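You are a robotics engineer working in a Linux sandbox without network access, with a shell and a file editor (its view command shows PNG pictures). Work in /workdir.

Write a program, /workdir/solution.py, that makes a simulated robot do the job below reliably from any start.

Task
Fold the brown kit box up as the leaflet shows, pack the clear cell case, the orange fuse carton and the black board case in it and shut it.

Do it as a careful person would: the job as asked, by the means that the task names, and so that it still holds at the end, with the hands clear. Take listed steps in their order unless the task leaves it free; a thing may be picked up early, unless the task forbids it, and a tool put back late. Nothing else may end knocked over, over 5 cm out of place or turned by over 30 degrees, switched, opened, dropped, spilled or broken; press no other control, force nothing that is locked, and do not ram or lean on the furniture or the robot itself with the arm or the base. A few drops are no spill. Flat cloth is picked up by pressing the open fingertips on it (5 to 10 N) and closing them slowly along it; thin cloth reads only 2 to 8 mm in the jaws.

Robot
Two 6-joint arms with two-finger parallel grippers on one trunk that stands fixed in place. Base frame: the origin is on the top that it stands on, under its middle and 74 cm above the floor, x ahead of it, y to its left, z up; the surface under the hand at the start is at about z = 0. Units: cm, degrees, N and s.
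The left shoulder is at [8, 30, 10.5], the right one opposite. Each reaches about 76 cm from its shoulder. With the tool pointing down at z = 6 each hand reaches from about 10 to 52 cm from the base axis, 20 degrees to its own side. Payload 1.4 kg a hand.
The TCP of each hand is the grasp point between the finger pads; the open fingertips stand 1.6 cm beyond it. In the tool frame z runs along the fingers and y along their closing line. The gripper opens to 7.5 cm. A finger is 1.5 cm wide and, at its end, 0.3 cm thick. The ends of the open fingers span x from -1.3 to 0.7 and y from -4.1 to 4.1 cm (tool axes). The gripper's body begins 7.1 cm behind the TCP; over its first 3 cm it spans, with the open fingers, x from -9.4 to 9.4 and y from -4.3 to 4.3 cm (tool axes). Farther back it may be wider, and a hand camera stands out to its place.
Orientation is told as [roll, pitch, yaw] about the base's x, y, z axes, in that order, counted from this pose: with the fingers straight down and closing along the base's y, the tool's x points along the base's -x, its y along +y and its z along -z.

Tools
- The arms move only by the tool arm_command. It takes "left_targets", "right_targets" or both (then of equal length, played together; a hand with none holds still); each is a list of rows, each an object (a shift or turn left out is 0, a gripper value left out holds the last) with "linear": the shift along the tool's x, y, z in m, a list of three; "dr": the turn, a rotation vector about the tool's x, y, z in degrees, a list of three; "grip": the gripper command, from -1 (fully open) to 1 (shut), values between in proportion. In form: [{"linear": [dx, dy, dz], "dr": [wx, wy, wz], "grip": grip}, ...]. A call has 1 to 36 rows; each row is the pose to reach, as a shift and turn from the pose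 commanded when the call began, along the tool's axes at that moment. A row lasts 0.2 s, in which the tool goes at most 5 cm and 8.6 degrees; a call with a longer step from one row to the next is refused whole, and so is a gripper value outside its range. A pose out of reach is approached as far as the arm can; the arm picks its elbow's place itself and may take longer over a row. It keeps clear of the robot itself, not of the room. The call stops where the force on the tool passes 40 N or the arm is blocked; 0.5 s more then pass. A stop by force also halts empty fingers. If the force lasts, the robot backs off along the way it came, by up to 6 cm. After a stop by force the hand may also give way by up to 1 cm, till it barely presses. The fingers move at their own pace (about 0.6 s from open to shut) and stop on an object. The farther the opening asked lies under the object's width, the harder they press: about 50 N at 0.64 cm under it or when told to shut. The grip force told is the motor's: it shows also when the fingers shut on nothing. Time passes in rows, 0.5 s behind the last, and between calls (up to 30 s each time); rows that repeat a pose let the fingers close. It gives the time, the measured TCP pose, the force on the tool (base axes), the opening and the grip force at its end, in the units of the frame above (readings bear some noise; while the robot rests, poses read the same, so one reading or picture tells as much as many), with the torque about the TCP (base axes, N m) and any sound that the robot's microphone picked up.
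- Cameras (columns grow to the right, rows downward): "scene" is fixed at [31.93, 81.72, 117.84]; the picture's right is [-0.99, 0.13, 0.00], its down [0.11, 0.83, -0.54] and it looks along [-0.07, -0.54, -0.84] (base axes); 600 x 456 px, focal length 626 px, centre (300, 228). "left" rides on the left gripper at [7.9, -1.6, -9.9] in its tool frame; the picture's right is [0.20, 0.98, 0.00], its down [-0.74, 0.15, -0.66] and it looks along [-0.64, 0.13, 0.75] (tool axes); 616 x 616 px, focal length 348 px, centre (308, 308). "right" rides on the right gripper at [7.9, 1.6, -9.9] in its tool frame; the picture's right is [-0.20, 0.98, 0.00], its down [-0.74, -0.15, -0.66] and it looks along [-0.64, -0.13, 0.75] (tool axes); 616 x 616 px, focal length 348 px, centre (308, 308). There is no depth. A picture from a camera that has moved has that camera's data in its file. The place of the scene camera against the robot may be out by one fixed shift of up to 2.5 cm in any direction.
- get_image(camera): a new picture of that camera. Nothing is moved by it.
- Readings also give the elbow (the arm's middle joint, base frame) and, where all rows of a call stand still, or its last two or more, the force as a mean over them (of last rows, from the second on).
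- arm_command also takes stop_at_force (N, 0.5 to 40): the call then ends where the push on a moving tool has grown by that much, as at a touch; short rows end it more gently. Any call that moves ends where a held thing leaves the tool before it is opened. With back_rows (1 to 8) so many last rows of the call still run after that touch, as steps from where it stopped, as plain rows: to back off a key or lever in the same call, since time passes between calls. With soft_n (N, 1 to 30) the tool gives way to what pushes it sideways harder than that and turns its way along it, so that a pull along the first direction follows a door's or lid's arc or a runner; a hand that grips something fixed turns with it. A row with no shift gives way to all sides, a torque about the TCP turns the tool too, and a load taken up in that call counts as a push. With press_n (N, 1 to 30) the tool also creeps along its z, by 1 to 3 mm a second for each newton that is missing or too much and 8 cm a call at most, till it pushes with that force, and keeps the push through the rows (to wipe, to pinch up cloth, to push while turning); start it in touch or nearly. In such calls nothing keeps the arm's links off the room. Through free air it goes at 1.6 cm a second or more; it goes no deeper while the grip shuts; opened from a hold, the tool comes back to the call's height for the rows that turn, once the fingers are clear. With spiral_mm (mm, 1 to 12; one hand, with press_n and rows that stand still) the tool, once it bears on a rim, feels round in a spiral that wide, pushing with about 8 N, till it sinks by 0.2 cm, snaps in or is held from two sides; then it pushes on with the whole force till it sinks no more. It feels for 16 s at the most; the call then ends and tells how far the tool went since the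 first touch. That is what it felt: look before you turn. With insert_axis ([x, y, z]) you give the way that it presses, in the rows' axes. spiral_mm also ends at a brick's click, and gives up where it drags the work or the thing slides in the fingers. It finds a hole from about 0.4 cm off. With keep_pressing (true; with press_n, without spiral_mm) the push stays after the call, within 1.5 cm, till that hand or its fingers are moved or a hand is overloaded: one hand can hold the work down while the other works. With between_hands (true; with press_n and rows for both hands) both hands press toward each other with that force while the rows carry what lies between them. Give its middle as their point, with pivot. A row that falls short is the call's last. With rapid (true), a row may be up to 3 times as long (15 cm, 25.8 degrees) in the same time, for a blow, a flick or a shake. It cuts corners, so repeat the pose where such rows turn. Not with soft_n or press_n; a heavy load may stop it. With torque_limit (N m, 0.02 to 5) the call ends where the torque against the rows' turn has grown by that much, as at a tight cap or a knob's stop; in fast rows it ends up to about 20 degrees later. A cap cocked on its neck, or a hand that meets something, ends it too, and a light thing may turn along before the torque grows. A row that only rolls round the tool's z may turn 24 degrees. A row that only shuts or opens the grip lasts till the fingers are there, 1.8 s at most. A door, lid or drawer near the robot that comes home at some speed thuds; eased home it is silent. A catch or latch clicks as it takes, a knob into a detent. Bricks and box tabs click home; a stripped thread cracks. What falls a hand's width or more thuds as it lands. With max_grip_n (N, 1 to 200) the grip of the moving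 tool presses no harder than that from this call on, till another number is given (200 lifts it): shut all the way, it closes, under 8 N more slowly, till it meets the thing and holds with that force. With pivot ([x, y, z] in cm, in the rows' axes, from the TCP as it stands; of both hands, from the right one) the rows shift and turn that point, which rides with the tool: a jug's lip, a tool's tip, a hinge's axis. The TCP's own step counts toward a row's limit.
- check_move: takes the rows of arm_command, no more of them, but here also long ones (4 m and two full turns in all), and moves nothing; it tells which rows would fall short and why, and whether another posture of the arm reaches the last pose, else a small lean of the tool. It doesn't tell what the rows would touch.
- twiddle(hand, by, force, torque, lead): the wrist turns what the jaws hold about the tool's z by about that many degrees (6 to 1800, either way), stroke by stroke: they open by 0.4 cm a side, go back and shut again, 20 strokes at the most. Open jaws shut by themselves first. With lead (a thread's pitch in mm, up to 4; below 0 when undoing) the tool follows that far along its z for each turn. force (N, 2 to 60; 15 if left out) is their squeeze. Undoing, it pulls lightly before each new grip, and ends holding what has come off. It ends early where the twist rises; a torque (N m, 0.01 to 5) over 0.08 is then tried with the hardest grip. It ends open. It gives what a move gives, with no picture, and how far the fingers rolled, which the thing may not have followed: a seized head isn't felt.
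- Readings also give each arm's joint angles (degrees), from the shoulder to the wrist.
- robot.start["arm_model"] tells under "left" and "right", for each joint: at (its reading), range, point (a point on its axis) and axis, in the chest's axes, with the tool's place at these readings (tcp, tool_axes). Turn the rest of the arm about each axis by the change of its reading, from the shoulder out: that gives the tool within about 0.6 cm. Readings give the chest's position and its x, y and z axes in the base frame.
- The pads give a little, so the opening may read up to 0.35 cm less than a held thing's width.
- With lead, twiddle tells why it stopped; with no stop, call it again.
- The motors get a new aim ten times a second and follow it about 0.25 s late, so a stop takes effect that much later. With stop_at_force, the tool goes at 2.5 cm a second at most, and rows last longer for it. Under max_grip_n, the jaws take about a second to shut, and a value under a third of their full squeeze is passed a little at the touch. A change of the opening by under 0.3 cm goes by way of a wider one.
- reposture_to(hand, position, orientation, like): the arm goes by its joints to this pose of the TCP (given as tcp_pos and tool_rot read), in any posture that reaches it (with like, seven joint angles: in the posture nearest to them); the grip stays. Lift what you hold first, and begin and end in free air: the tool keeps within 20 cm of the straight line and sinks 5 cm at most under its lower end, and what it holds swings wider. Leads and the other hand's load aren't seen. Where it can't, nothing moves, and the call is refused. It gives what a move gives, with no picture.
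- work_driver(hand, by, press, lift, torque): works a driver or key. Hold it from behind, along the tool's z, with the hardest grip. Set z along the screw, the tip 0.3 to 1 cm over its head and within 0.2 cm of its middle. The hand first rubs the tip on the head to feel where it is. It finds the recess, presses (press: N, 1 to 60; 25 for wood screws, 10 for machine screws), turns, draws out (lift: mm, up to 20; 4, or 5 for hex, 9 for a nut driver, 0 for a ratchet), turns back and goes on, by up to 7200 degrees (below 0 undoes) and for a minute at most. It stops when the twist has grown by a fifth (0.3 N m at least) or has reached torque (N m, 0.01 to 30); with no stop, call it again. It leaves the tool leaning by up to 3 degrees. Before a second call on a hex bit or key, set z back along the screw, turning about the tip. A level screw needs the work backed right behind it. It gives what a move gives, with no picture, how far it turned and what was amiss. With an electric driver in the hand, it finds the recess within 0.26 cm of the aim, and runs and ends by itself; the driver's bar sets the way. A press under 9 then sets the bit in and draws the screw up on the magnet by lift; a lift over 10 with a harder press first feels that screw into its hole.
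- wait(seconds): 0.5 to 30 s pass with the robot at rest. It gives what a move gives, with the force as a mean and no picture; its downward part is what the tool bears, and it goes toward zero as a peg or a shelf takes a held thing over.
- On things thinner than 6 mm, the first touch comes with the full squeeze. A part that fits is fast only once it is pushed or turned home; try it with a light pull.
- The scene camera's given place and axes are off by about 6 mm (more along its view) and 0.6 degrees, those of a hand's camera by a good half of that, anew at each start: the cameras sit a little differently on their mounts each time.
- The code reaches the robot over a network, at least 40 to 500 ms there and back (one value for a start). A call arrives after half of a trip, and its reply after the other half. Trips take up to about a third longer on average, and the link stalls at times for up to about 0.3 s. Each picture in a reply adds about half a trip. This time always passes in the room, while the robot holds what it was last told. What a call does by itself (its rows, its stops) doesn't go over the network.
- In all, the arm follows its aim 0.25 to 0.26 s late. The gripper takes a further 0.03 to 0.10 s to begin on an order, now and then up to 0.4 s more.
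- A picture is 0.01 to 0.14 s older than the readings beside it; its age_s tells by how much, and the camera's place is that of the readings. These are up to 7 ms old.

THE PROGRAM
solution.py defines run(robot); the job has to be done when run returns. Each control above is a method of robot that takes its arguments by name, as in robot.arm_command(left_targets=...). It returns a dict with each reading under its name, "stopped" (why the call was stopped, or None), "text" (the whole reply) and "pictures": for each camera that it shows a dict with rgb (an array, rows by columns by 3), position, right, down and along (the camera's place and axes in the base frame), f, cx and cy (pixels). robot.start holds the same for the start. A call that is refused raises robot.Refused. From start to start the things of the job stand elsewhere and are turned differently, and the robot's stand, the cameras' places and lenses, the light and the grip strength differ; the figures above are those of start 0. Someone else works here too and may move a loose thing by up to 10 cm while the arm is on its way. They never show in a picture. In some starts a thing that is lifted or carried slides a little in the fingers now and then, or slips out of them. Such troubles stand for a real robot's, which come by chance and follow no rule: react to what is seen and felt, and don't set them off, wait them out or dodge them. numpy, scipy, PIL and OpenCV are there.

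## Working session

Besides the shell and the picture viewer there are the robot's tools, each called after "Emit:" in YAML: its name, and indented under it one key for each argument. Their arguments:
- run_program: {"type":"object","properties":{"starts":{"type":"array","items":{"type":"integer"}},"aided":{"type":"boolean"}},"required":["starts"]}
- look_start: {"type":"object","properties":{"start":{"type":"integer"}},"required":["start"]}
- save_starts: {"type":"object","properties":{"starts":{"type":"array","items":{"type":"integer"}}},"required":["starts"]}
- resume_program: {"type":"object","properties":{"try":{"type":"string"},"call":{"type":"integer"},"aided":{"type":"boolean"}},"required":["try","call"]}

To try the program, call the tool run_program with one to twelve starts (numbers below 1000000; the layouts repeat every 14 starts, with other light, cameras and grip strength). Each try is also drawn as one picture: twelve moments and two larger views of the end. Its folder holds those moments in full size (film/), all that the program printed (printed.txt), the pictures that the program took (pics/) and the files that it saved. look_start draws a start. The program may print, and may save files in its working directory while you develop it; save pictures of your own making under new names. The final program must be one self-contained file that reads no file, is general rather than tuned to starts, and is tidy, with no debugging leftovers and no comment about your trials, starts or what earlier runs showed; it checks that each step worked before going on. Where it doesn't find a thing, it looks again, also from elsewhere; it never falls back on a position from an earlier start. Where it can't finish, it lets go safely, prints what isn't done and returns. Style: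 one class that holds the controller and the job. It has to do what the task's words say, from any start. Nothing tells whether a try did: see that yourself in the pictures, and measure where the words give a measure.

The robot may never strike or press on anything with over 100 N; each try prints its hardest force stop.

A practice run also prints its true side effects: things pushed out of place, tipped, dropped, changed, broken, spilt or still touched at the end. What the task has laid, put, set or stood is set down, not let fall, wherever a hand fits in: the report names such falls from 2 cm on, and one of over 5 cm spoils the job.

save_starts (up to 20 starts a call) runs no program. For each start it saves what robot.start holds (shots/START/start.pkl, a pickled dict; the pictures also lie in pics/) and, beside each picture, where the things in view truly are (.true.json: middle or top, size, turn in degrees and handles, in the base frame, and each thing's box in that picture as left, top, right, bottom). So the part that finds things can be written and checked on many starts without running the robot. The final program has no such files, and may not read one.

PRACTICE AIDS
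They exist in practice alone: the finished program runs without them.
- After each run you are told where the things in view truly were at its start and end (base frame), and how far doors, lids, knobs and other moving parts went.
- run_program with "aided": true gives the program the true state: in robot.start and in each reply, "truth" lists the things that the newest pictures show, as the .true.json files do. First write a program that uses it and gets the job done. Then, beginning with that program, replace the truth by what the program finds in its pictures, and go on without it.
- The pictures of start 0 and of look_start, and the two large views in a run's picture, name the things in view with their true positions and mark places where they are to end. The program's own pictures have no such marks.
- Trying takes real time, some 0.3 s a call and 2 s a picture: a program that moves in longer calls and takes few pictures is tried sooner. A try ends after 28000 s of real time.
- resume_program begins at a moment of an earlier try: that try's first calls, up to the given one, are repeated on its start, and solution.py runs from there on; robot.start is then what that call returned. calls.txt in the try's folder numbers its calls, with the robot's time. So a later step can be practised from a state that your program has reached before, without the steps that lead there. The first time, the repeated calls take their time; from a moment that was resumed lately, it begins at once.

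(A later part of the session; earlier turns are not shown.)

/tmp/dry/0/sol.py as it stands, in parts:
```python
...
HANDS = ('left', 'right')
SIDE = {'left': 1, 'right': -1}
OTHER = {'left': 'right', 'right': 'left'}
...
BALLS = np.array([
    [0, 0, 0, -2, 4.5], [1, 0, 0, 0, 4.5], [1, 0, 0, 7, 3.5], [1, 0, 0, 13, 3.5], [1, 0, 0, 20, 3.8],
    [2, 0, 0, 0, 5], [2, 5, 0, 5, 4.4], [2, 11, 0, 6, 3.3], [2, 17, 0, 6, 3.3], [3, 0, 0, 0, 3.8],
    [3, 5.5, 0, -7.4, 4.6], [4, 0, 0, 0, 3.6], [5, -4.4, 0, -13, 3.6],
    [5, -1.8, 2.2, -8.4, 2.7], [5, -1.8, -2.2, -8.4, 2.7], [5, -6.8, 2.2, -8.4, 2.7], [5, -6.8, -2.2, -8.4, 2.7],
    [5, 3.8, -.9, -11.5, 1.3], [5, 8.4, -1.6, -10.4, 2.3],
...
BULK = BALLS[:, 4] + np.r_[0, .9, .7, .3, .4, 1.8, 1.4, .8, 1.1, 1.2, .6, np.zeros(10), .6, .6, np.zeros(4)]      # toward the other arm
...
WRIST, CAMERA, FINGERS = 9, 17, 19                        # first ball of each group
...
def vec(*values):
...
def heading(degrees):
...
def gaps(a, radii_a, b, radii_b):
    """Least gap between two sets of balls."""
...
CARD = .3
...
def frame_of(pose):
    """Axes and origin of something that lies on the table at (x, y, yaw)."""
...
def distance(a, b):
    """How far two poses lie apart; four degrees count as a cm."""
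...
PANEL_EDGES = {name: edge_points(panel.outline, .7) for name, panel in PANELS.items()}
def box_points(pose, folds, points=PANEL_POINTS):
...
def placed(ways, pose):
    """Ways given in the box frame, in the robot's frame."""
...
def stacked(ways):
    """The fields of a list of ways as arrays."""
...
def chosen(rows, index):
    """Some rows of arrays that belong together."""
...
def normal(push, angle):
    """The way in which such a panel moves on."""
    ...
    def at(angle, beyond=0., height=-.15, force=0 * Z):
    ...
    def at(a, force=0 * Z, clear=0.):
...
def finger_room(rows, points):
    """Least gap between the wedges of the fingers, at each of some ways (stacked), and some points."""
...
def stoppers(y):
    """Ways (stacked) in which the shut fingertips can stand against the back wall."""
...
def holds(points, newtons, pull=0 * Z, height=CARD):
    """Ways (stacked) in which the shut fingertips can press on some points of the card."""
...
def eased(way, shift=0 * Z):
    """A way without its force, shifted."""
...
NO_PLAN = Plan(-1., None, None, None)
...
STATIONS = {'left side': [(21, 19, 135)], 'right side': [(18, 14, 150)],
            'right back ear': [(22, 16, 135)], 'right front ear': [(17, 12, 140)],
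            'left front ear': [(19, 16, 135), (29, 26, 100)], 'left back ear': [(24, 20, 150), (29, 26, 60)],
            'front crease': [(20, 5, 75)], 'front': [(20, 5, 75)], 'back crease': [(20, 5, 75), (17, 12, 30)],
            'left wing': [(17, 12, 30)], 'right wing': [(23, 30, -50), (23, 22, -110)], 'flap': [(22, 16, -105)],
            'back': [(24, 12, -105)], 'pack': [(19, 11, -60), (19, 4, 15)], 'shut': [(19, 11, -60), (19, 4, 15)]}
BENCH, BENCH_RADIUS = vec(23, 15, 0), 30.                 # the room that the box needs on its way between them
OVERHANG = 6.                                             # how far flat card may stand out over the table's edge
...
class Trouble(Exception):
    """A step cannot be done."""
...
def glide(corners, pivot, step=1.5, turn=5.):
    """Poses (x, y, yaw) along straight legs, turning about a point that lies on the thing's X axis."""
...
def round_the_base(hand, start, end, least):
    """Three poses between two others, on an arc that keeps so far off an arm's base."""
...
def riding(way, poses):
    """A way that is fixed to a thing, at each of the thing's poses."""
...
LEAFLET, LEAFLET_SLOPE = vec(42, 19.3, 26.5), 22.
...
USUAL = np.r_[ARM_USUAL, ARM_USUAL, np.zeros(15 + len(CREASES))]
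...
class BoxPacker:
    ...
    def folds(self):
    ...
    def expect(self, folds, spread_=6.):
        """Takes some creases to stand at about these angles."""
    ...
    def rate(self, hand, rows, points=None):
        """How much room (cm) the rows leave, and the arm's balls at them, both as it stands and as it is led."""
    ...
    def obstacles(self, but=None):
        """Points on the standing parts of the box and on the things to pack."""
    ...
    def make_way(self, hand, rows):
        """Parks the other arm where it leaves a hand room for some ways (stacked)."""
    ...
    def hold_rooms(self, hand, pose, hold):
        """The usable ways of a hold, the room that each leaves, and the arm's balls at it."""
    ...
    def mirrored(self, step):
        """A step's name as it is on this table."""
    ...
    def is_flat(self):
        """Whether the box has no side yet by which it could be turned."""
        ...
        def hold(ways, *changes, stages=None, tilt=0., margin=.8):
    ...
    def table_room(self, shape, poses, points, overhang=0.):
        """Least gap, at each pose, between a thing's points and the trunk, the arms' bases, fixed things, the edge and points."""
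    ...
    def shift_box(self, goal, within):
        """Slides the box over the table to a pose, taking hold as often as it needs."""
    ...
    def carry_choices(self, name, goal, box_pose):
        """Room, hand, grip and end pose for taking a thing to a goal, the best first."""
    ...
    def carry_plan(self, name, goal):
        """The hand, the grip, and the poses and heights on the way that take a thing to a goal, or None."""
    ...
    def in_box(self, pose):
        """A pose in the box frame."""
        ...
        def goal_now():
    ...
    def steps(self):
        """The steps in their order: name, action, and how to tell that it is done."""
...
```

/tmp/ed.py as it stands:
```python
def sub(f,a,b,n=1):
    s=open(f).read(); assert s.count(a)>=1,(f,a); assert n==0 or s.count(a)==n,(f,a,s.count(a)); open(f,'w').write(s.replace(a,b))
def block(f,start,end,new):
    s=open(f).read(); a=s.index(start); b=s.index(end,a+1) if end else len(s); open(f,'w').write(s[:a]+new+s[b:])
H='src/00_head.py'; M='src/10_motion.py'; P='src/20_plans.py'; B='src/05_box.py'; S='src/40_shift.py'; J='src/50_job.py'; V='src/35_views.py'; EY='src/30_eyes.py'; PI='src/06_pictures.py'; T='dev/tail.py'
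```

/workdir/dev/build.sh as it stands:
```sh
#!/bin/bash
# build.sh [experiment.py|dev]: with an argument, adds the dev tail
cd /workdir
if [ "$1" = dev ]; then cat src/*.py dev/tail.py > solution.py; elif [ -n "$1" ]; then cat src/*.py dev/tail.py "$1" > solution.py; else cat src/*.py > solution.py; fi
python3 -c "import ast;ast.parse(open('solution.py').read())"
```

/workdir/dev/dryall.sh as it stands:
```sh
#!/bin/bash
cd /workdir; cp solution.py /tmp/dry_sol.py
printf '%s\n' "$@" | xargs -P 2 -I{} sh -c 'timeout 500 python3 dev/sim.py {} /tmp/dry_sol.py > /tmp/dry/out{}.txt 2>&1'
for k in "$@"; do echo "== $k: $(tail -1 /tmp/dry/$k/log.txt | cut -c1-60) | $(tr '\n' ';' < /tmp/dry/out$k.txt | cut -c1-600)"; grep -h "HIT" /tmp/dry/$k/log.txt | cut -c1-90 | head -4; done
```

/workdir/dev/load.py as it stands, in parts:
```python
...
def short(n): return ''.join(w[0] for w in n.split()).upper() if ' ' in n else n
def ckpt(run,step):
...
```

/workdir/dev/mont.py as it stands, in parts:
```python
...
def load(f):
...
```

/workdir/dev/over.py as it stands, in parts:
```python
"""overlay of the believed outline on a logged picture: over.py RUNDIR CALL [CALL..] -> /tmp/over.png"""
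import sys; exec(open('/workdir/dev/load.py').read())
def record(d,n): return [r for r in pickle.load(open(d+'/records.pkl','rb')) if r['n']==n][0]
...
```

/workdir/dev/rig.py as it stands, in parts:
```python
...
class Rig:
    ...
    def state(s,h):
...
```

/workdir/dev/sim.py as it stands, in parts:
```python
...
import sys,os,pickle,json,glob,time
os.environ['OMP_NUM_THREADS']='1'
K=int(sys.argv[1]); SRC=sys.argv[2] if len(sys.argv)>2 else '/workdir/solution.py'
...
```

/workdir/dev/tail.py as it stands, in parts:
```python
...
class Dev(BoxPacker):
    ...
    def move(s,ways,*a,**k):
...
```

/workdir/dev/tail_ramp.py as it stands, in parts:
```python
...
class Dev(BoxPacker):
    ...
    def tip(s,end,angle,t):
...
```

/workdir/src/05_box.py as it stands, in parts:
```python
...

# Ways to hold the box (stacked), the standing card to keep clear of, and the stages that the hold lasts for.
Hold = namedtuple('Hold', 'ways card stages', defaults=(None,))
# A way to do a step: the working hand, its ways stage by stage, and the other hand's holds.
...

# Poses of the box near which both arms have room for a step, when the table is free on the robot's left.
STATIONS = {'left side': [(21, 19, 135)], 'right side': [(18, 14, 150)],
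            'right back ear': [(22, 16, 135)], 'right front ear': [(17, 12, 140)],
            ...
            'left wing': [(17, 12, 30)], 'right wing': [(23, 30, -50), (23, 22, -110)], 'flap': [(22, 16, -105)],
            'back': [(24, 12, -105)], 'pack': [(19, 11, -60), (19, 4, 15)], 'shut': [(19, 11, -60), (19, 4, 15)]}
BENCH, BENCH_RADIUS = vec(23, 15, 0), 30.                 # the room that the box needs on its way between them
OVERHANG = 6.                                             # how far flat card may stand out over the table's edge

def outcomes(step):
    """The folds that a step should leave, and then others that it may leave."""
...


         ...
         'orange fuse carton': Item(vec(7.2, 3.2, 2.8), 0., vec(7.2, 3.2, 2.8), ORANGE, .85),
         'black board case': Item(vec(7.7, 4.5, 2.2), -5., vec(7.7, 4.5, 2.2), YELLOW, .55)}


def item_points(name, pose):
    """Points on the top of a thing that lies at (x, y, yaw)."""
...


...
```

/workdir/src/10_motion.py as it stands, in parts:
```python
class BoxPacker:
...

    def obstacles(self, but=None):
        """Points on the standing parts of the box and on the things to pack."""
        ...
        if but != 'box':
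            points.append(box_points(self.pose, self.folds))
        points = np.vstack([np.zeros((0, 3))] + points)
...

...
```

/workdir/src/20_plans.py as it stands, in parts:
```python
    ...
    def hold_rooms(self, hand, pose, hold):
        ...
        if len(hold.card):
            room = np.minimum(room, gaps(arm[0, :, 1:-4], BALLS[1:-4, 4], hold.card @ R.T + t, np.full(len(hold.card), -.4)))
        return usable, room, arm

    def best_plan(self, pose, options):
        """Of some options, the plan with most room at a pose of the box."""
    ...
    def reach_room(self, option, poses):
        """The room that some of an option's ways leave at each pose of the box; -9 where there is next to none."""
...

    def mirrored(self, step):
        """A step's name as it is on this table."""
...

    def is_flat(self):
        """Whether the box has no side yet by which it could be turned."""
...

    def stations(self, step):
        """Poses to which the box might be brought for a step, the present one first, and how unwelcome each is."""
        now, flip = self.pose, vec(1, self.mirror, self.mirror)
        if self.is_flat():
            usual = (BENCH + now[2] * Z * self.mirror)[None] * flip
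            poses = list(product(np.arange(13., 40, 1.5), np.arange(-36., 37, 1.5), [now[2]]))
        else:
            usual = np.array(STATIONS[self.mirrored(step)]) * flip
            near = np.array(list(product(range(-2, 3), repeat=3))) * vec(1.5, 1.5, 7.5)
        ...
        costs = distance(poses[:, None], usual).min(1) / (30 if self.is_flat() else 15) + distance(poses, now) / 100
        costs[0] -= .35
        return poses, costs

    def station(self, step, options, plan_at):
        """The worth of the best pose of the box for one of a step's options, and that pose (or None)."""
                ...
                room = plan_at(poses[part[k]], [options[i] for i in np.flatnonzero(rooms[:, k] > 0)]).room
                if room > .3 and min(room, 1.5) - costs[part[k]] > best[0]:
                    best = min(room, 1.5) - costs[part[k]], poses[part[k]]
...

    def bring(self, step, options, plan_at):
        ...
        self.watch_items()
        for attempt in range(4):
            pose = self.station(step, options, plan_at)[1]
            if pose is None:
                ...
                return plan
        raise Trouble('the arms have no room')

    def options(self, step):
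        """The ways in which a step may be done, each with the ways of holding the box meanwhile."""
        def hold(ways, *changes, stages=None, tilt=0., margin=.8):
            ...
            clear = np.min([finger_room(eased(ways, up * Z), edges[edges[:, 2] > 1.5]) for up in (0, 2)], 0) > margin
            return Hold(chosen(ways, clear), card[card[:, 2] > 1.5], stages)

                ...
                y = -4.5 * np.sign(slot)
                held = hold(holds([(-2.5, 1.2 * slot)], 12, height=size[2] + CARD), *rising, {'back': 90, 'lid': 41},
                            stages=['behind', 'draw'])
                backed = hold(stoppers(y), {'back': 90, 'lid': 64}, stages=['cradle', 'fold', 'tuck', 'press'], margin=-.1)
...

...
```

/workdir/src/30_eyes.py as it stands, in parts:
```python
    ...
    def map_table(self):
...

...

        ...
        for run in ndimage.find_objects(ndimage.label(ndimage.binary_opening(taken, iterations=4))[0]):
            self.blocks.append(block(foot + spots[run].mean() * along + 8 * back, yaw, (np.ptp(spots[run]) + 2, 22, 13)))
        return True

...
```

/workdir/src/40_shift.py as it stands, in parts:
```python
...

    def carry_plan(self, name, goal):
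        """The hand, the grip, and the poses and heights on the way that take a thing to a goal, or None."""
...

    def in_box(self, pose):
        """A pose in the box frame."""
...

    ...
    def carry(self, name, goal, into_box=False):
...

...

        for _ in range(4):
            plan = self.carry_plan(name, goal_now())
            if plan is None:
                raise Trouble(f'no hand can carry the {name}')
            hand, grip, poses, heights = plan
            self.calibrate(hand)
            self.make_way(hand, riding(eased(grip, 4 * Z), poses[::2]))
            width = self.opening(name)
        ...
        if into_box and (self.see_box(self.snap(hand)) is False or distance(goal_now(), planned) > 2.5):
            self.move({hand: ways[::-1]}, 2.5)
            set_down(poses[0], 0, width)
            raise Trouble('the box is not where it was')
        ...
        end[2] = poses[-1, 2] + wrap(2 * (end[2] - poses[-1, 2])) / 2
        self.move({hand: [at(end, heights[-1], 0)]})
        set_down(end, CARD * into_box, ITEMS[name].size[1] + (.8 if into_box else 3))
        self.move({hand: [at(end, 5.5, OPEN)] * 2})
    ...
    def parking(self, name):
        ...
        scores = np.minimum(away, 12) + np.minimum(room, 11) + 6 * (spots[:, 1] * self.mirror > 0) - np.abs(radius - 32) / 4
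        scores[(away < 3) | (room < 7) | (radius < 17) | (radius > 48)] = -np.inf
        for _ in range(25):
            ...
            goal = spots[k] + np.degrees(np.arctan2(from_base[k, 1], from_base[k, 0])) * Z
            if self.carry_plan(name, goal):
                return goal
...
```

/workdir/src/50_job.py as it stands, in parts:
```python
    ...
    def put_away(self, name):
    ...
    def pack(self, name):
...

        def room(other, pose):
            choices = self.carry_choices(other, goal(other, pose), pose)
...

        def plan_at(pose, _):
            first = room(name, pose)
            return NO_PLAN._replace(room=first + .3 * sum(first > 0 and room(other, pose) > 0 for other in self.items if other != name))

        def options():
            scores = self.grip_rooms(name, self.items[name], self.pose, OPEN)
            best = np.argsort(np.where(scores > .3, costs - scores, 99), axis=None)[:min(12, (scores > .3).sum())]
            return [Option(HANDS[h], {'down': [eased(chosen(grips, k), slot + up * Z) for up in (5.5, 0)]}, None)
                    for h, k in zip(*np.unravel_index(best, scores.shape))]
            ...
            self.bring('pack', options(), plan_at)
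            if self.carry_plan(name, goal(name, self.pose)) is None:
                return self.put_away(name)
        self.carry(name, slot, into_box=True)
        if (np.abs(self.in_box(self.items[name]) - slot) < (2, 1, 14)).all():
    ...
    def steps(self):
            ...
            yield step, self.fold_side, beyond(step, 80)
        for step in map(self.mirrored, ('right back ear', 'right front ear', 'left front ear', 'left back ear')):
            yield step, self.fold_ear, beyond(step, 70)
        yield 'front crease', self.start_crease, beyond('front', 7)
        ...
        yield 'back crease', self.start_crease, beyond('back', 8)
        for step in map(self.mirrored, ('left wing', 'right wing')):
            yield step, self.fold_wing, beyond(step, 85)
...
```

```bash
cd /workdir; cat > /tmp/scan12.py <<'E'
import os; os.environ['OMP_NUM_THREADS']='1'
exec(open('/workdir/dev/load.py').read())
out={}
for step,k,n in eval(sys.argv[1]):
    g=ckpt(k,n); g.items={}; g.state[:60]=USUAL[:60]
    g.blocks=[block(c,yaw,LEAFLET,22) for c,yaw in (((49.3,-5.3),-136),((49.4,-1.8),-125),((54.7,8.8),-142))]+[block(heading(-45)*96,-135,(300,100,100))]
    if step=='shut': g.expect({'back':47})
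    poses=np.array(list(product(np.arange(15,34,2.),np.arange(-12,36,2.),np.arange(-180,180,10.))),float)
    t=time.time(); O=g.options(step); P=poses[g.table_room(box_points((0,0,0),g.folds)[::2],poses,[],OVERHANG)>1.2]
    rooms=np.array([g.reach_room(o,P) for o in O]); res=[]
    idx=np.flatnonzero(rooms.max(0)>.6); idx=idx[np.random.default_rng(0).permutation(len(idx))]
    for j in idx:
        if time.time()-t>110: break
        r=g.best_plan(P[j],[O[i] for i in np.flatnonzero(rooms[:,j]>0)]); res.append((*P[j],r.room,0 if r.hand is None else SIDE[r.hand]))
    res=np.array(res); pickle.dump(res,open(f'/tmp/scan12_{step.replace(" ","_")}.pkl','wb'))
    d=distance(res[:,None,:3],res[None,:,:3]); w=np.exp(-(d/3)**2); sm=(w@np.clip(res[:,3],0,1.5))/(w.sum(1)+.7); best=[]
    for j in np.argsort(-sm):
        if all(d[j,b]>8 for b in best): best.append(j)
        if len(best)>5: break
    print(step,len(P),len(idx),len(res),(res[:,3]>1).sum(),[(res[b].round(1).tolist(),round(sm[b],2)) for b in best],flush=True)
E
(python3 /tmp/scan12.py "[('front',0,11),('left side',2,5)]" > /tmp/s12a.txt 2>&1 &) ; (python3 /tmp/scan12.py "[('shut',0,17),('right side',0,5)]" > /tmp/s12b.txt 2>&1 &); sleep 3
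python3 - <<'E'
exec(open('/tmp/ed.py').read())
block(S,'    def carry_plan(self, name, goal):','    def in_box(self, pose):','''    def carry_plan(self, name, goal, box_pose, tries=90):
        """The lowest way of taking a thing to a goal, or None."""
        start, points = self.items[name], self.obstacles(name, box_pose)
        tall, shape = points[points[:, 2] > 4.6], item_points(name, (0, 0, 0))
        choices, random, best = self.carry_choices(name, goal, box_pose), np.random.default_rng(0), None
        for attempt in range(tries * bool(choices)):
            room, hand, grip, end = choices[random.integers(min(len(choices), 1 + attempt // 3))]
            stops = round_the_base(hand, start, end, (23, 18, 28)[attempt % 3])
            poses = glide([start, *stops + random.normal(size=3) * min(attempt, 20) * vec(.35, .35, 1), end], 0, 2, 8)
            low = np.interp(self.table_room(shape * vec(1, 1, 0), poses, points * vec(1, 1, 0), 9), (3, 7), (5, 2))
            levels, free = np.array([low, 0 * low + 11, 0 * low + 17.5]), []
            for heights, middle in zip(levels, (4, 8.5, 15)):
                gap = self.table_room(shape + middle * Z, poses, tall)
                arm = self.rate(hand, eased(riding(grip, poses), heights[:, None] * Z), tall)[0]
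                free.append((gap > min(.8, gap[[0, -1]].min() - .2)) & (arm > min(.5, room - .2)))
                if free[0].all():
                    return Carry(room, hand, grip, poses, low)
            taken = ndimage.maximum_filter1d(np.argmax(free, 0), 5), np.arange(len(poses))
            if np.array(free)[taken].all() and (best is None or levels[taken].sum() < best.heights.sum() - 20):
                best = Carry(room, hand, grip, poses, levels[taken])
        return best

''')
sub(B,"def item_points(name, pose):","""# A way to take a thing somewhere: the room at its ends, the hand, its grip, and the thing's poses and heights.
Carry = namedtuple('Carry', 'room hand grip poses heights')


def item_points(name, pose):""")
sub(B,"YELLOW, .55)}\n\n\n# A way","YELLOW, .55)}\n# A way")
sub(M,'''    def obstacles(self, but=None):''','''    def obstacles(self, but=None, box_pose=None):''')
sub(M,"points.append(box_points(self.pose, self.folds))","points.append(box_points(self.pose if box_pose is None else box_pose, self.folds))")
sub(S,"plan = self.carry_plan(name, goal_now())","plan = self.carry_plan(name, goal_now(), self.pose)")
sub(S,"            hand, grip, poses, heights = plan","            _, hand, grip, poses, heights = plan")
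sub(S,"self.make_way(hand, riding(eased(grip, 4 * Z), poses[::2]))","self.make_way(hand, eased(riding(grip, poses), heights[:, None] * Z))")
sub(S,"if self.carry_plan(name, goal):","plan = self.carry_plan(name, goal, self.pose, 30)\n            if plan and plan.room > .6:")
sub(S,"scores[(away < 3) |","scores[(away < 3) | (spots[:, 0] < 10) |")
sub(S,"        self.move({hand: [at(end, heights[-1], 0)]})\n","        self.move({hand: [at(end, heights[-1], 0), at(end, min(heights[-1], 5), 0)]})\n")
sub(S,"""            self.move({hand: ways[::-1]}, 2.5)
            set_down""","""            self.move({hand: ways[::-1]}, 2.5)
            set_down""")
sub(EY,"block(foot + spots[run].mean() * along + 8 * back, yaw, (np.ptp(spots[run]) + 2, 22, 13))","block(foot + spots[run].mean() * along + 8 * back, yaw, (np.ptp(spots[run]) + 4, 26, 13))")
block(J,"        def room(other, pose):","        def options():",'''        def plan_at(pose, _):
            plan = self.carry_plan(name, goal(name, pose), pose, 9)
            if plan is None or plan.heights.max() > 6:
                return NO_PLAN._replace(room=.35) if plan else NO_PLAN
            later = [self.carry_plan(other, goal(other, pose), pose, 3) for other in self.items if other != name]
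            return NO_PLAN._replace(room=.7 + min(plan.room, 1.5) / 3 + .2 * sum(way.heights.max() < 6 for way in later if way))

''')
sub(J,"""            if self.carry_plan(name, goal(name, self.pose)) is None:
                return self.put_away(name)
""","")
sub(P,"def station(self, step, options, plan_at):","def station(self, step, options, plan_at, least=.3):")
sub(P,"if room > .3 and min(room","if room > least and min(room")
block(P,"        for attempt in range(4):\n            pose = self.station(","        raise Trouble('the arms have no room')",'''        for attempt, least in enumerate((.3, .1, -.1, -.4)):
            pose = self.station(step, options, plan_at, least)[1]
            if pose is not None:
                self.shift_box(pose, 2.2 - .4 * attempt)
                plan = plan_at(self.pose, options)
                if plan.room > least:
                    return plan
''')
E
sed -n '/def pack/,/del self.items/p' src/50_job.py; sed -n '/def bring/,/no room/p' src/20_plans.py; sleep 200; cat /tmp/s12a.txt /tmp/s12b.txt
```

```text
    def pack(self, name):
        """Brings the box to where a thing, and if it can be those after it, can be put in; then puts that thing in."""
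        def goal(other, pose):
            R, t = frame_of(pose)
            return R @ Y * ITEMS[other].slot + t + pose[2] * Z

        def plan_at(pose, _):
            plan = self.carry_plan(name, goal(name, pose), pose, 9)
            if plan is None or plan.heights.max() > 6:
                return NO_PLAN._replace(room=.35) if plan else NO_PLAN
            later = [self.carry_plan(other, goal(other, pose), pose, 3) for other in self.items if other != name]
            return NO_PLAN._replace(room=.7 + min(plan.room, 1.5) / 3 + .2 * sum(way.heights.max() < 6 for way in later if way))

        def options():
            scores = self.grip_rooms(name, self.items[name], self.pose, OPEN)
            best = np.argsort(np.where(scores > .3, costs - scores, 99), axis=None)[:min(12, (scores > .3).sum())]
            return [Option(HANDS[h], {'down': [eased(chosen(grips, k), slot + up * Z) for up in (5.5, 0)]}, None)
                    for h, k in zip(*np.unravel_index(best, scores.shape))]

        if name not in self.items:
            self.find_item(name)
        slot, (grips, costs) = ITEMS[name].slot * Y, item_grips(name)
        if not self.lies_in_box(name):
            if not options() or self.station('pack', options(), plan_at)[1] is None:
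                self.put_away(name)
            self.bring('pack', options(), plan_at)
        self.carry(name, slot, into_box=True)
        if (np.abs(self.in_box(self.items[name]) - slot) < (2, 1, 14)).all():
            self.packed.append(name)
            del self.items[name]
    def bring(self, step, options, plan_at):
        """Brings the box to where there is room for a step, and gives the plan for it there."""
        self.watch_items()
        for attempt, least in enumerate((.3, .1, -.1, -.4)):
            pose = self.station(step, options, plan_at, least)[1]
            if pose is not None:
                self.shift_box(pose, 2.2 - .4 * attempt)
                plan = plan_at(self.pose, options)
                if plan.room > least:
                    return plan
        raise Trouble('the arms have no room')
front 1161 611 611 0 [([27.0, 18.0, -140.0, 0.9, 1.0], np.float64(0.71)), ([23.0, 22.0, -130.0, 0.9, 1.0], np.float64(0.6)), ([23.0, 14.0, -100.0, 0.8, 1.0], np.float64(0.57)), ([19.0, 2.0, -110.0, 0.8, 1.0], np.float64(0.54)), ([29.0, 22.0, -120.0, 0.1, 1.0], np.float64(0.25)), ([19.0, 16.0, 170.0, 0.8, 1.0], np.float64(0.23))]
left side 1242 619 619 0 [([27.0, 18.0, 40.0, 0.7, 1.0], np.float64(0.52)), ([21.0, 8.0, 60.0, 0.8, 1.0], np.float64(0.46)), ([15.0, 12.0, -70.0, 0.6, 1.0], np.float64(0.34)), ([25.0, 20.0, -170.0, 0.4, -1.0], np.float64(0.31)), ([21.0, 16.0, 30.0, 0.1, 1.0], np.float64(0.26)), ([31.0, 22.0, 50.0, -0.5, 1.0], np.float64(0.18))]
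shut 2296 2130 2130 0 [([23.0, 24.0, 60.0, -1.0, 0.0], np.float64(0.0)), ([27.0, 16.0, -120.0, -1.0, 0.0], np.float64(0.0)), ([31.0, 30.0, 160.0, -1.0, 0.0], np.float64(0.0)), ([31.0, 18.0, 50.0, -1.0, 0.0], np.float64(0.0)), ([29.0, 26.0, 30.0, -1.0, 0.0], np.float64(0.0)), ([33.0, 30.0, 10.0, -1.0, 0.0], np.float64(0.0))]
right side 1101 533 533 20 [([19.0, 14.0, 150.0, 1.3, 1.0], np.float64(1.05)), ([17.0, 14.0, 120.0, 1.1, 1.0], np.float64(0.84)), ([21.0, 20.0, 160.0, 1.0, 1.0], np.float64(0.79)), ([15.0, 10.0, 140.0, 0.7, 1.0], np.float64(0.54)), ([27.0, 18.0, -140.0, 0.7, 1.0], np.float64(0.51)), ([17.0, 8.0, 100.0, 0.9, 1.0], np.float64(0.43))]
```

```bash
cd /workdir; python3 - <<'E'
exec(open('/tmp/ed.py').read())
block(P,"    def mirrored(self, step):","    def is_flat(self):","")
sub(B,"def outcomes(step):",'''def mirrored(step):
    """A step's name with left and right swapped."""
    return ' '.join(OTHER.get(word, word) for word in step.split())


def outcomes(step):''')
sub(P,"""        now, flip = self.pose, vec(1, self.mirror, self.mirror)
        if self.is_flat():
            usual = (BENCH + now[2] * Z * self.mirror)[None] * flip
""","""        now = self.pose
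        if self.is_flat():
            usual = BENCH[None] * vec(1, self.mirror, 0) + now[2] * Z
""")
sub(P,"usual = np.array(STATIONS[self.mirrored(step)]) * flip","usual = np.vstack([STATIONS[step], STATIONS[mirrored(step)] * vec(1, -1, -1)])")
sub(P,"        costs[0] -= .35\n","        costs += np.clip(-poses[:, 1] * self.mirror / 30, 0, .4)\n        costs[0] -= .35\n")
sub(B,"'left side': [(21, 19, 135)], 'right side': [(18, 14, 150)],","'left side': [(21, 19, 135), (27, 18, 40), (21, 8, 60)], 'right side': [(19, 14, 150)],")
sub(B,"# Poses of the box near which both arms have room for a step, when the table is free on the robot's left.","# Poses of the box near which both arms have room for a step; their mirror images serve for the mirrored steps.")
sub(J,"""        for step in map(self.mirrored, ('right back ear', 'right front ear', 'left front ear', 'left back ear')):
            yield step""","""        near, far = HANDS[::self.mirror]
        for step in (far + ' back ear', far + ' front ear', near + ' front ear', near + ' back ear'):
            yield step""")
sub(J,"for step in map(self.mirrored, ('left wing', 'right wing')):","for step in (near + ' wing', far + ' wing'):")
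E
cat > /tmp/p3.py <<'E'
exec(open('/workdir/dev/load.py').read())
for k in (0,1,3,5,9):
    g=ckpt(k,17); O=g.options('shut'); print(k,{short(n):round(v) for n,v in g.folds.items()},[len(h.ways.tip) for h in O[0].holds],[len(h.ways.tip) for h in O[-1].holds])
g=ckpt(0,17); g.items={}
st=stoppers(4.5); e=box_points((0,0,0),{**g.folds,'back':90,'lid':64},PANEL_EDGES); e=e[e[:,2]>1.5]
print(finger_room(st,e).round(1)); print(finger_room(eased(st,2*Z),e).round(1))
E
python3 /tmp/p3.py
```

```text
0 {'front': 87, 'rim': 82, 'inner': 96, 'back': 51, 'lid': 0, 'flap': 68, 'LS': 88, 'LFE': 91, 'LBE': 93, 'LW': 95, 'RS': 90, 'RFE': 86, 'RBE': 86, 'RW': 97} [28, 68] [27, 68]
1 {'front': 85, 'rim': 78, 'inner': 97, 'back': 49, 'lid': 0, 'flap': 67, 'LS': 90, 'LFE': 90, 'LBE': 91, 'LW': 97, 'RS': 87, 'RFE': 91, 'RBE': 87, 'RW': 96} [27, 68] [31, 68]
3 {'front': 90, 'rim': 81, 'inner': 96, 'back': 49, 'lid': 0, 'flap': 66, 'LS': 90, 'LFE': 93, 'LBE': 91, 'LW': 95, 'RS': 94, 'RFE': 95, 'RBE': 89, 'RW': 89} [27, 68] [32, 68]
5 {'front': 86, 'rim': 84, 'inner': 96, 'back': 47, 'lid': 0, 'flap': 74, 'LS': 88, 'LFE': 85, 'LBE': 92, 'LW': 95, 'RS': 90, 'RFE': 85, 'RBE': 90, 'RW': 97} [24, 68] [25, 68]
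9 {'front': 87, 'rim': 71, 'inner': 97, 'back': 46, 'lid': 0, 'flap': 65, 'LS': 86, 'LFE': 88, 'LBE': 89, 'LW': 101, 'RS': 89, 'RFE': 90, 'RBE': 91, 'RW': 95} [28, 68] [35, 68]
[ 0.6  0.5  0.4  0.4 -0.1 -0.3 -0.2 -0.3 -0.1  0.4  0.4  0.5  0.7  0.6  0.7  0.7  0.1 -0.1 -0.2 -0.1  0.1  0.7  0.7  0.6  0.4  0.4  0.  -0.3 -0.1 -0.2 -0.1  0.   0.4
  0.4  0.5  0.6  0.4  0.6  0.5  0.4  0.4 -0.  -0.2 -0.2 -0.2 -0.3  0.   0.4  0.6  0.6  0.3 -0.3 -0.2 -0.2 -0.1  0.3  0.7  0.7  0.7  0.7  0.6  0.6  0.6  0.6  0.7  0.3
 -0.1 -0.3 -0.2 -0.2  0.3  0.6  0.4  0.4 -0.4 -0.3 -0.3 -0.2  0.   0.5  0.5  0.5  0.6  0.5  0.4  0.5  0.6  0.5  0.5  0.5 -0.  -0.2 -0.2 -0.3 -0.4  0.5]
[0.2 0.2 0.2 0.2 0.2 0.2 0.2 0.2 0.2 0.2 0.2 0.2 0.2 0.2 0.2 0.2 0.2 0.2 0.2 0.2 0.2 0.2 0.2 0.2 0.3 0.3 0.1 0.2 0.2 0.2 0.2 0.2 0.1 0.1 0.2 0.2 0.3 0.2 0.2 0.1 0.1 0.2
 0.2 0.2 0.2 0.2 0.1 0.3 0.3 0.3 0.1 0.2 0.2 0.2 0.2 0.2 0.2 0.1 0.2 0.2 0.3 0.2 0.2 0.2 0.2 0.2 0.2 0.2 0.2 0.2 0.1 0.3 0.4 0.2 0.2 0.2 0.2 0.2 0.3 0.2 0.2 0.2 0.2 0.3
 0.3 0.3 0.2 0.2 0.2 0.2 0.3 0.2 0.2 0.2 0.2 0.2]
```

```bash
cd /workdir; cat > /tmp/p3.py <<'E'
exec(open('/workdir/dev/load.py').read())
g=ckpt(0,17); g.items={}; g.state[:60]=USUAL[:60]; g.blocks=[]; g.expect({'back':47})
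O=g.options('shut')
def detail(pose):
    pose=vec(*pose); R,t=frame_of(pose); res=[]; known={}
    for hand,stages,hs in O:
        room,arm=g.rate(hand,stacked(placed(sum(stages.values(),[]),pose)))
        if room.min()<.3: continue
        card=hs[0].card@R.T+t; rc=gaps(arm[0,:,1:WRIST+3],BALLS[1:WRIST+3,4],card,np.zeros(len(card))).min()
        names=np.repeat(list(stages),[len(s) for s in stages.values()]); out=[]
        for h in hs:
            if (id(h),hand) not in known: known[id(h),hand]=g.hold_rooms(OTHER[hand],pose,h)
            u,held,holder=known[id(h),hand]
            if not len(u): out+=[-9,-9,-9]; continue
            sc=np.min([gaps(holder[k,:,2:],BULK[2:],arm[k,row,2:],BULK[2:])-.5 for k in (0,1) for row in np.flatnonzero(np.isin(names,h.stages))],0)
            out+=[held.max(),sc.max(),np.minimum(held,sc).max()]
        res.append((min(room.min(),rc,out[2],out[5]),hand[0],stages['draw'][0].tip[1].round(1),np.round([room.min(),rc]+out,1)))
    print(pose,len(res)); [print('   ',round(r[0],1),*r[1:]) for r in sorted(res,key=lambda r:-r[0])[:3]]
for p in ((24,-6,60),(19,11,-60),(19,4,15),(21,6,30)): detail(p)
E
python3 /tmp/p3.py; grep -n "hold\|def \|stop" exp/*7[13]* 2>/dev/null | head -20; ls exp | tail
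```

```text
[24. -6. 60.] 16
    -4.2 r -4.5 [ 1.3  1.4 -1.4 -4.2 -4.2  3.3  2.4  2.4]
    -5.5 r -4.5 [ 2.7 -0.3 -1.4 -5.5 -5.5  3.3  2.8  1.2]
    -6.0 r -4.5 [ 2.3  0.5 -1.4 -6.  -6.   3.3  1.8  1.8]
[ 19.  11. -60.] 17
    -3.7 l 4.5 [ 1.   5.  -1.4 -3.7 -3.7  3.3  4.   3.2]
    -4.9 l 4.5 [ 2.1  1.6 -1.4 -4.9 -4.9  3.3  2.4  2.4]
    -5.4 l 4.5 [ 2.6  0.5 -1.4 -5.4 -5.4  3.3  1.6  1.6]
[19.  4. 15.] 14
    -1.4 r -4.5 [ 4.   2.3  0.4 -1.4 -1.4  3.2  3.6  3.1]
    -2.1 r -4.5 [ 3.3  2.1  0.4 -2.1 -2.1  3.2  2.7  1.2]
    -2.7 r -4.5 [ 4.1  2.3  0.4 -2.7 -2.7  3.2  3.6  3.1]
[21.  6. 30.] 16
    0.3 r -4.5 [3.6 4.1 0.3 0.4 0.3 3.2 5.2 3. ]
    -0.1 r -4.5 [ 0.8  1.   0.3 -0.1 -0.1  3.2  3.9  3. ]
    -1.7 r -4.5 [ 5.   0.9  0.3 -1.7 -1.7  3.2  3.1  3. ]
e16.py
e17.py
e2.py
e3.py
e4.py
e5.py
e6.py
e7.py
e8.py
e9.py
```

```bash
cd /workdir; grep -n "shut" dev/tail_071.py dev/box_071.py | head; sed -n '/def shut/,/^    def [a-z]*(/p' dev/tail_071.py | cut -c1-260 | head -40; ls runs | grep "^07[0-4]"; head -c 2500 runs/073*/printed.txt
```

```text
dev/tail_071.py:153:def shut(g):
dev/tail_071.py:154:    h,o,S=g.take('shut'); g.work({h:S['behind'][1:]}); g.work({h:S['draw']},1.); g.see('drawn',h,o)
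dev/tail_071.py:166:    g.work({o:[up]}); g.pause(8); g.rise(h,9); g.shot(h,'shut'); g.st('off',h); g.pause(20); g.park(h); g.park(o); g.see('end')
dev/box_071.py:150:    """Corners of the shut fingers' last cm, from the tip, in the tool's axes."""
dev/box_071.py:155:    """Leads an ear round its upright crease with the shut fingertips, then sets the side upright again.
dev/box_071.py:243:    """The shut fingers, at some depth from their tip, against a point."""
dev/box_071.py:250:    """The shut fingers against the outer face of a raised panel, reaching over its end by overlap."""
dev/box_071.py:285:def shut_ways(y, finger, sway):
dev/box_071.py:307:    """Ways in which the shut fingertips can stand against the back wall."""
dev/box_071.py:314:    """Ways in which the shut fingertips can press on some points of the card."""
def shut(g):
    h,o,S=g.take('shut'); g.work({h:S['behind'][1:]}); g.work({h:S['draw']},1.); g.see('drawn',h,o)
    H,B=g.holds; g.work({o:[H._replace(force=0*Z),H._replace(force=0*Z,tip=H.tip+2*Z-H.axes[:,2]),H._replace(force=0*Z,tip=H.tip+3*Z-2*H.axes[:,2]-3.5*X)]})
    g.see('left',h); g.folds.update(back=90,lid=41); g.park(o); g.follow(h,S['swing'],8,1.5,.5,3); g.chatty=False; g.see('swung',h); g.folds.update(lid=64)
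    if not DRY and g.tfolds()['lid']+g.tfolds()['back']<146: raise Trouble('lid blocked')
    free=B._replace(force=0*Z); up=free._replace(tip=B.tip+HOVER+X); g.travel(o,placed([up],g.pose)[0]); g.work({o:[free._replace(tip=B.tip+X),free]},.6); g.st('stopper',o)
    g.work({h:S['fold'][:2]},.4); g.see('cradle',h); g.shot(h,'cradle'); extra=0; push=frame_of(g.pose)[0]@X
    for k,w in enumerate(S['fold'][2:3]*2+S['fold'][3:]*2+S['tuck']):
        g.work({h:[w._replace(force=w.force+extra*X)],o:[B._replace(force=B.force-extra*X)]},.4)
        (a,ca),(b,cb)=g.lag(h,push),g.lag(o,-push); g.see(f'tuck {extra:.1f} lag {a:.1f} {b:.1f}',h,o); extra=np.clip(extra+.8*(a+b+SLACK)/(ca+cb),-4,7)
        if k in (1,3,6): g.shot(h,f'tuck{k}')
    g.work({h:S['press'][:1],o:[free]},.4); g.see('eased',h)
    for w in S['press'][1:]: g.work({h:[w]},.5); g.see('press',h)
    g.work({o:[up]}); g.pause(8); g.rise(h,9); g.shot(h,'shut'); g.st('off',h); g.pause(20); g.park(h); g.park(o); g.see('end')
070_start9
071_start9
072_start9
073_start9
```

```bash
cd /workdir; grep -n "shut" -A9 dev/box_071.py | sed -n '/step == .shut/,$p' | head -14 | cut -c1-200; grep -i "hold\|plan" runs/073*/printed.txt runs/073*/log.txt 2>/dev/null | head -5 | cut -c1-300; ls runs/073_start9 runs/073_start9/film; head -12 runs/073*/log.txt | cut -c1-250
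```

```text
runs/073_start9/log.txt:#6 t1344 PLAN shut 0.3 right [17.3 -4.5 13.1] 1 hold [-2.5  6.   2.6] [ 0.4 -0.2 -0.9]
runs/073_start9/log.txt:#8 t1354 hold l [-2.7  6.1  2.6] e[-0.2  0.1  0. ] F[ 4.  3. 13.] w0.0 | LW=103 RW=98 flap=66 LS=90 RS=89 front=89 rim=84 inner=95 LFE=90 LBE=92 RFE=90 RBE=90 back=46 box[23.9 -5.9 59. ]
runs/073_start9:
calls.txt
film
film.png
log.txt
pics
printed.txt
shut.png
solution.py
tuck1.png
tuck4.png
tuck6.png
tuck8.png

runs/073_start9/film:
00_1333s.png
01_1333s.png
02_1366s.png
03_1379s.png
04_1388s.png
05_1392s.png
06_1393s.png
07_1397s.png
08_1400s.png
09_1403s.png
10_1405s.png
11_1432s.png
#6 t1344 PLAN shut 0.3 right [17.3 -4.5 13.1] 1 hold [-2.5  6.   2.6] [ 0.4 -0.2 -0.9]
#8 t1354 hold l [-2.7  6.1  2.6] e[-0.2  0.1  0. ] F[ 4.  3. 13.] w0.0 | LW=103 RW=98 flap=66 LS=90 RS=89 front=89 rim=84 inner=95 LFE=90 LBE=92 RFE=90 RBE=90 back=46 box[23.9 -5.9 59. ]
#12 t1366 drawn r [-3.3 -4.5 10.1] e[-0.2  0.  -0.7] F[-2.  2. -1.] w6.9 l [-2.7  6.1  2.6] e[-0.2  0.1  0. ] F[ 3.  0. 14.] w0.0 | back=91 lid=43 box[23.9 -5.9 59. ]
#14 t1368 left r [-3.4 -4.5 10. ] e[-0.3  0.  -0.7] F[-2.  2. -1.] w6.9 |  box[23.9 -6.  58. ]
#20 t1379 swung r [-5.  -4.6  9.1] e[ 0.2 -0.1 -0.4] F[-6.  3. -2.] w6.8 | lid=59 box[23.9 -6.1 58. ]
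#22 t1386 stopper l [ 7.1 -4.5  2.1] e[0. 0. 0.] F[ 2. 10. -0.] w0.0 |  box[23.9 -6.1 58. ]
#24 t1388 cradle r [-3.5 -4.7  8.7] e[ 0.1 -0.2 -0.2] F[2. 0. 2.] w3.7 | flap=77 box[23.9 -6.  58. ]
#26 t1390 tuck 0 r [-2.6 -4.7  8.7] e[ 0.9 -0.2  0.2] F[-2. -0.  2.] w3.2 l [ 6.5 -4.5  2.2] e[-0.6  0.   0.2] F[ 4.  3. -1.] w0.0 | flap=107 back=88 box[23.9 -6.1 58. ]
#28 t1392 tuck 1 r [-2.3 -4.7  8.5] e[ 1.2 -0.2  0.4] F[-2. -0.  0.] w2.6 l [ 6.4 -4.5  2.2] e[-0.7  0.   0.2] F[ 3.  8. -2.] w0.0 | flap=130 box[23.9 -6.2 58. ]
#30 t1393     ! stopped in row 1 (right hand): the held thing left the tool; the commanded pose is now the measured one ['stopped in row 1 (right hand): the held thing left the tool; the commanded pose is now the measured one']
#31 t1393 tuck 2 r [-2.2 -4.8  8.5] e[0. 0. 0.] F[-2.  0. -0.] w2.8 l [ 6.7 -4.4  2.2] e[0. 0. 0.] F[-0. -1.  0.] w0.0 | lid=57 box[23.8 -6.2 58. ]
#33 t1396 tuck 3 r [-2.8 -4.9  6.9] e[ 1.4 -0.4  0.7] F[ 0. -0.  2.] w2.8 l [ 6.2 -4.4  2.3] e[-0.8  0.1  0.2] F[ 3. -1.  2.] w0.0 | flap=134 back=90 lid=67 box[23.8 -6.2 58. ]
```

```bash
cd /workdir; python3 - <<'E'
exec(open('/tmp/ed.py').read())
sub(P,"""                held = hold(holds([(-2.5, 1.2 * slot)], 12, height=size[2] + CARD), *rising, {'back': 90, 'lid': 41},
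                            stages=['behind', 'draw'])""","""                held = hold(holds([(-2.5, 1.2 * slot)], 12, height=size[2] + CARD), *rising, {'back': 90, 'lid': 41},
                            stages=['behind', 'draw'], margin=.15)""")
E
cat >> /tmp/p3.py <<'E'
W=holds([(-2.5,6)],12,height=2.6); k=np.flatnonzero(np.linalg.norm(W.axes[:,:,2]-vec(.37,-.21,-.9),axis=1)<.1); W=chosen(W,k)
for ch in ({'back':47},{'back':90,'lid':41}):
    e=box_points((0,0,0),{**g.folds,**ch},PANEL_EDGES); e=e[e[:,2]>1.5]
    print(finger_room(W,e).round(1),finger_room(eased(W,2*Z),e).round(1))
print(len(O[0].holds[0].ways.tip))
E
python3 /tmp/p3.py
```

```text
[24. -6. 60.] 16
    0.4 r -4.5 [1.3 1.4 0.4 1.4 0.4 3.3 2.4 2.4]
    0.4 r -4.5 [2.3 0.5 0.4 0.9 0.4 3.3 1.8 1.8]
    -0.3 r -4.5 [ 2.7 -0.3  0.4  0.2  0.2  3.3  2.8  1.2]
[ 19.  11. -60.] 17
    -0.9 l 4.5 [ 2.6  0.5 -0.5 -0.6 -0.9  3.3  1.6  1.6]
    -0.9 l 4.5 [ 2.1  1.6 -0.5  0.5 -0.9  3.3  2.4  2.4]
    -0.9 l 4.5 [ 1.   5.  -0.5  0.9 -0.9  3.3  4.   3.2]
[19.  4. 15.] 14
    0.5 r -4.5 [4.1 2.3 0.5 4.1 0.5 3.2 3.6 3.1]
    0.5 r -4.5 [4.  2.3 0.5 4.4 0.5 3.2 3.6 3.1]
    0.5 r -4.5 [3.3 2.1 0.5 2.3 0.5 3.2 2.7 1.2]
[21.  6. 30.] 16
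    0.5 l -4.5 [5.8 4.  0.5 1.  0.5 0.7 2.8 0.6]
    0.5 r -4.5 [3.6 4.1 0.5 7.3 0.5 3.2 5.2 3. ]
    0.5 r -4.5 [0.8 1.  0.5 6.7 0.5 3.2 3.9 3. ]
[-0.3 -0.2  0.7  1.5  1.4  1.5  0.4  0.1] [1.3 1.2 1.9 2.1 1.9 2.1 1.6 1.7]
[-0.3 -0.2  0.7  0.8  0.7 -0.4  0.4  0.1] [ 0.6  0.4  0.4 -0.4 -0.2 -0.6 -0.1  0.5]
105
```

```bash
cd /workdir; python3 - <<'E'
exec(open('/tmp/ed.py').read())
sub(B,"""# Ways to hold the box (stacked), the standing card to keep clear of, and the stages that the hold lasts for.
Hold = namedtuple('Hold', 'ways card stages', defaults=(None,))""","""# Ways to hold the box (stacked), the standing card to keep clear of and by how much, and the stages that the hold lasts for.
Hold = namedtuple('Hold', 'ways card margin stages')""")
sub(P,"np.full(len(hold.card), -.4)))","np.full(len(hold.card), hold.margin - 1.2)))")
sub(P,"card[card[:, 2] > 1.5], stages)","card[card[:, 2] > 1.5], margin, stages)")
E
sed -i 's/time.time()-t>110/time.time()-t>70/' /tmp/scan12.py; python3 /tmp/scan12.py "[('shut',0,17)]"
```

```text
shut 2296 2130 1212 0 [([21.0, 14.0, -160.0, 0.8, 1.0], np.float64(0.35)), ([27.0, 14.0, 160.0, 0.7, -1.0], np.float64(0.27)), ([25.0, 18.0, -20.0, 0.5, 1.0], np.float64(0.25)), ([17.0, 6.0, 20.0, 0.5, 1.0], np.float64(0.2)), ([21.0, 14.0, -30.0, 0.3, 1.0], np.float64(0.17)), ([23.0, 8.0, -170.0, -0.6, 1.0], np.float64(0.06))]
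```

```bash
cd /workdir; sed -i 's/for p in ((24.*/for p in ((24,-6,60),(19,4,15),(21,6,30),(21,14,-160),(25,18,-20)): detail(p); print("   plan",g.best_plan(vec(*p),O).room)/' /tmp/p3.py; python3 /tmp/p3.py | head -26
```

```text
[24. -6. 60.] 16
    1.0 r -4.5 [1.3 1.4 1.  1.4 1.  4.1 2.4 2.4]
    0.5 r -4.5 [2.3 0.5 1.  0.9 0.9 4.1 1.8 1.8]
    -0.3 r -4.5 [ 2.7 -0.3  1.   0.2  0.2  4.1  2.8  1.2]
   plan 0.48879653625535013
[19.  4. 15.] 14
    1.1 l -4.5 [3.3 4.  1.1 1.1 1.1 3.8 3.8 3. ]
    0.8 l 4.5 [3.  3.8 0.9 0.8 0.8 3.8 1.9 1.9]
    0.7 l 4.5 [3.  3.8 0.9 0.7 0.7 3.8 1.9 1.9]
   plan 0.7658116641945709
[21.  6. 30.] 16
    0.9 l 4.5 [3.5 4.4 1.2 1.  0.9 1.5 1.7 1.4]
    0.9 l 4.5 [3.5 4.4 1.2 1.7 0.9 1.5 1.7 1.4]
    0.7 r -4.5 [3.6 4.1 1.  7.3 0.7 4.1 5.2 3.8]
   plan 0.5929834955201772
[  21.   14. -160.] 4
    1.1 l -4.5 [1.8 4.4 1.1 3.8 1.1 3.3 3.5 3. ]
    1.0 l -4.5 [1.  4.4 1.1 3.1 1.1 3.3 3.5 3. ]
    0.5 l -4.5 [0.5 4.5 1.1 7.  1.1 3.3 3.8 2.7]
   plan 0.8024950492981358
[ 25.  18. -20.] 20
    0.8 l 4.5 [1.5 4.  0.8 1.6 0.8 3.8 3.6 3.5]
    0.8 l 4.5 [0.9 6.4 0.8 4.7 0.8 3.8 4.6 3.8]
    -0.0 l 4.5 [ 1.1 -0.   0.8  0.1  0.1  3.8  1.   1. ]
   plan -0.428867529790608
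[-0.3 -0.2  0.7  1.5  1.4  1.5  0.4  0.1] [1.3 1.2 1.9 2.1 1.9 2.1 1.6 1.7]
```

```bash
cd /workdir; python3 - <<'E'
exec(open('/tmp/ed.py').read())
sub(B,"'shut': [(19, 11, -60), (19, 4, 15)]}","\n            'shut': [(19, 4, 15), (21, 6, 30), (24, -6, 60), (21, 14, -160)]}")
sub(B,"(19, 4, 15)], \n","(19, 4, 15)],\n")
E
bash dev/build.sh dev; time bash dev/dryall.sh 3 0 1 5 9 2; for k in 3 0 1 5 9 2; do awk '/STEP 17/{p=1} p' /tmp/dry/$k/log.txt | grep "PLAN\|LET" | cut -c1-70 | head -8 | tr '\n' ';'; echo; done
```

```text
== 3: #804 t1362 END cpu93 pics138  | orange fuse carton: the arms have no room;The box is folded, packed and shut.;
== 0: #815 t1390 END cpu73 pics138  | The box is folded, packed and shut.;
#787 t1328     ! ['HIT right arms -2.6'] [0.3, -0.8, 1.0] [-0.7, 0.8, 0.6]
== 1: #767 t1287 END cpu55 pics133  | The box is folded, packed and shut.;
== 5: #785 t1358 END cpu47 pics133  | The box is folded, packed and shut.;
== 9: #821 t1390 END cpu82 pics137  | The box is folded, packed and shut.;
== 2: #781 t1342 END cpu60 pics130  | The box is folded, packed and shut.;
#155 t274     ! ['HIT box -0.7 at [ 18.7  10.5 -73.2]'] [0.2, -0.3, 0.5] [-0.4, -1.1, -0.4
#156 t275     ! ['HIT box -2.1 at [ 16.9  13.  -54.2]'] [0.2, -0.3, 0.5] [-0.4, -1.1, -0.4
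#755 t1292     ! ['HIT right arms -1.2'] [0.2, -0.3, 0.5] [-0.4, -1.1, -0.4]
#672 t1144 PLAN pack [ 19.3  11.  -59.4] 1.1 None;#706 t1191 LET GO Trouble('the arms have no room');#713 t1200 PLAN pack [19.4  3.8  7.3] 0.3 None;#744 t1247 PLAN pack [17.9  0.3 14.8] 1.1 None;#762 t1278 PLAN shut [18.   0.2 14.8] 0.3 left [17.3  4.5 13.1] [ 0.2 ;
#672 t1150 PLAN pack [  24.3   12.2 -105.2] 1.4 None;#690 t1178 PLAN pack [  24.3   12.3 -105.2] 1.2 None;#724 t1229 PLAN pack [15.8  1.1 15.3] 0.3 None;#771 t1295 PLAN shut [22.3  5.3 14.9] 0.9 left [16.4 -4.5 15. ] [-0.3 ;
#637 t1066 PLAN pack [ 19.1  11.2 -59.5] 1.0 None;#667 t1115 PLAN pack [ 20.2   9.4 -60.9] 1.2 None;#698 t1161 PLAN pack [19.1  4.   7.3] 0.8 None;#726 t1205 PLAN shut [17.7  3.1  7.5] 0.9 left [17.3  4.5 13.1] [ 0.2 ;
#681 t1188 PLAN pack [ 19.1  11.2 -59.2] 1.4 None;#698 t1212 PLAN pack [ 19.1  11.2 -59.2] 1.2 None;#728 t1251 PLAN pack [19.1  3.9 15. ] 1.2 None;#744 t1275 PLAN shut [19.1  4.  14.8] 0.6 left [16.4 -4.5 15. ] [-0.3 ;
#682 t1170 PLAN pack [ 19.2 -11.4  59.8] 1.2 None;#712 t1212 PLAN pack [ 19.1  -4.1 -15.2] 1.2 None;#744 t1261 PLAN pack [ 30.2 -32.9  60.1] 1.1 None;#779 t1311 PLAN shut [20.1  6.1 29.7] 0.7 left [16.8  4.5 13.7] [ 0.  ;
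#674 t1162 PLAN pack [ 19.1  11.  -59.9] 1.4 None;#692 t1192 PLAN pack [ 19.1  11.  -60. ] 1.2 None;#723 t1233 PLAN pack [19.2  3.9 15.1] 0.3 None;#740 t1262 PLAN shut [19.2  3.9 14.9] 0.6 left [17.3  4.5 13.1] [ 0.2 ;
real	3m32.807s
user	6m42.594s
sys	0m7.144s
```

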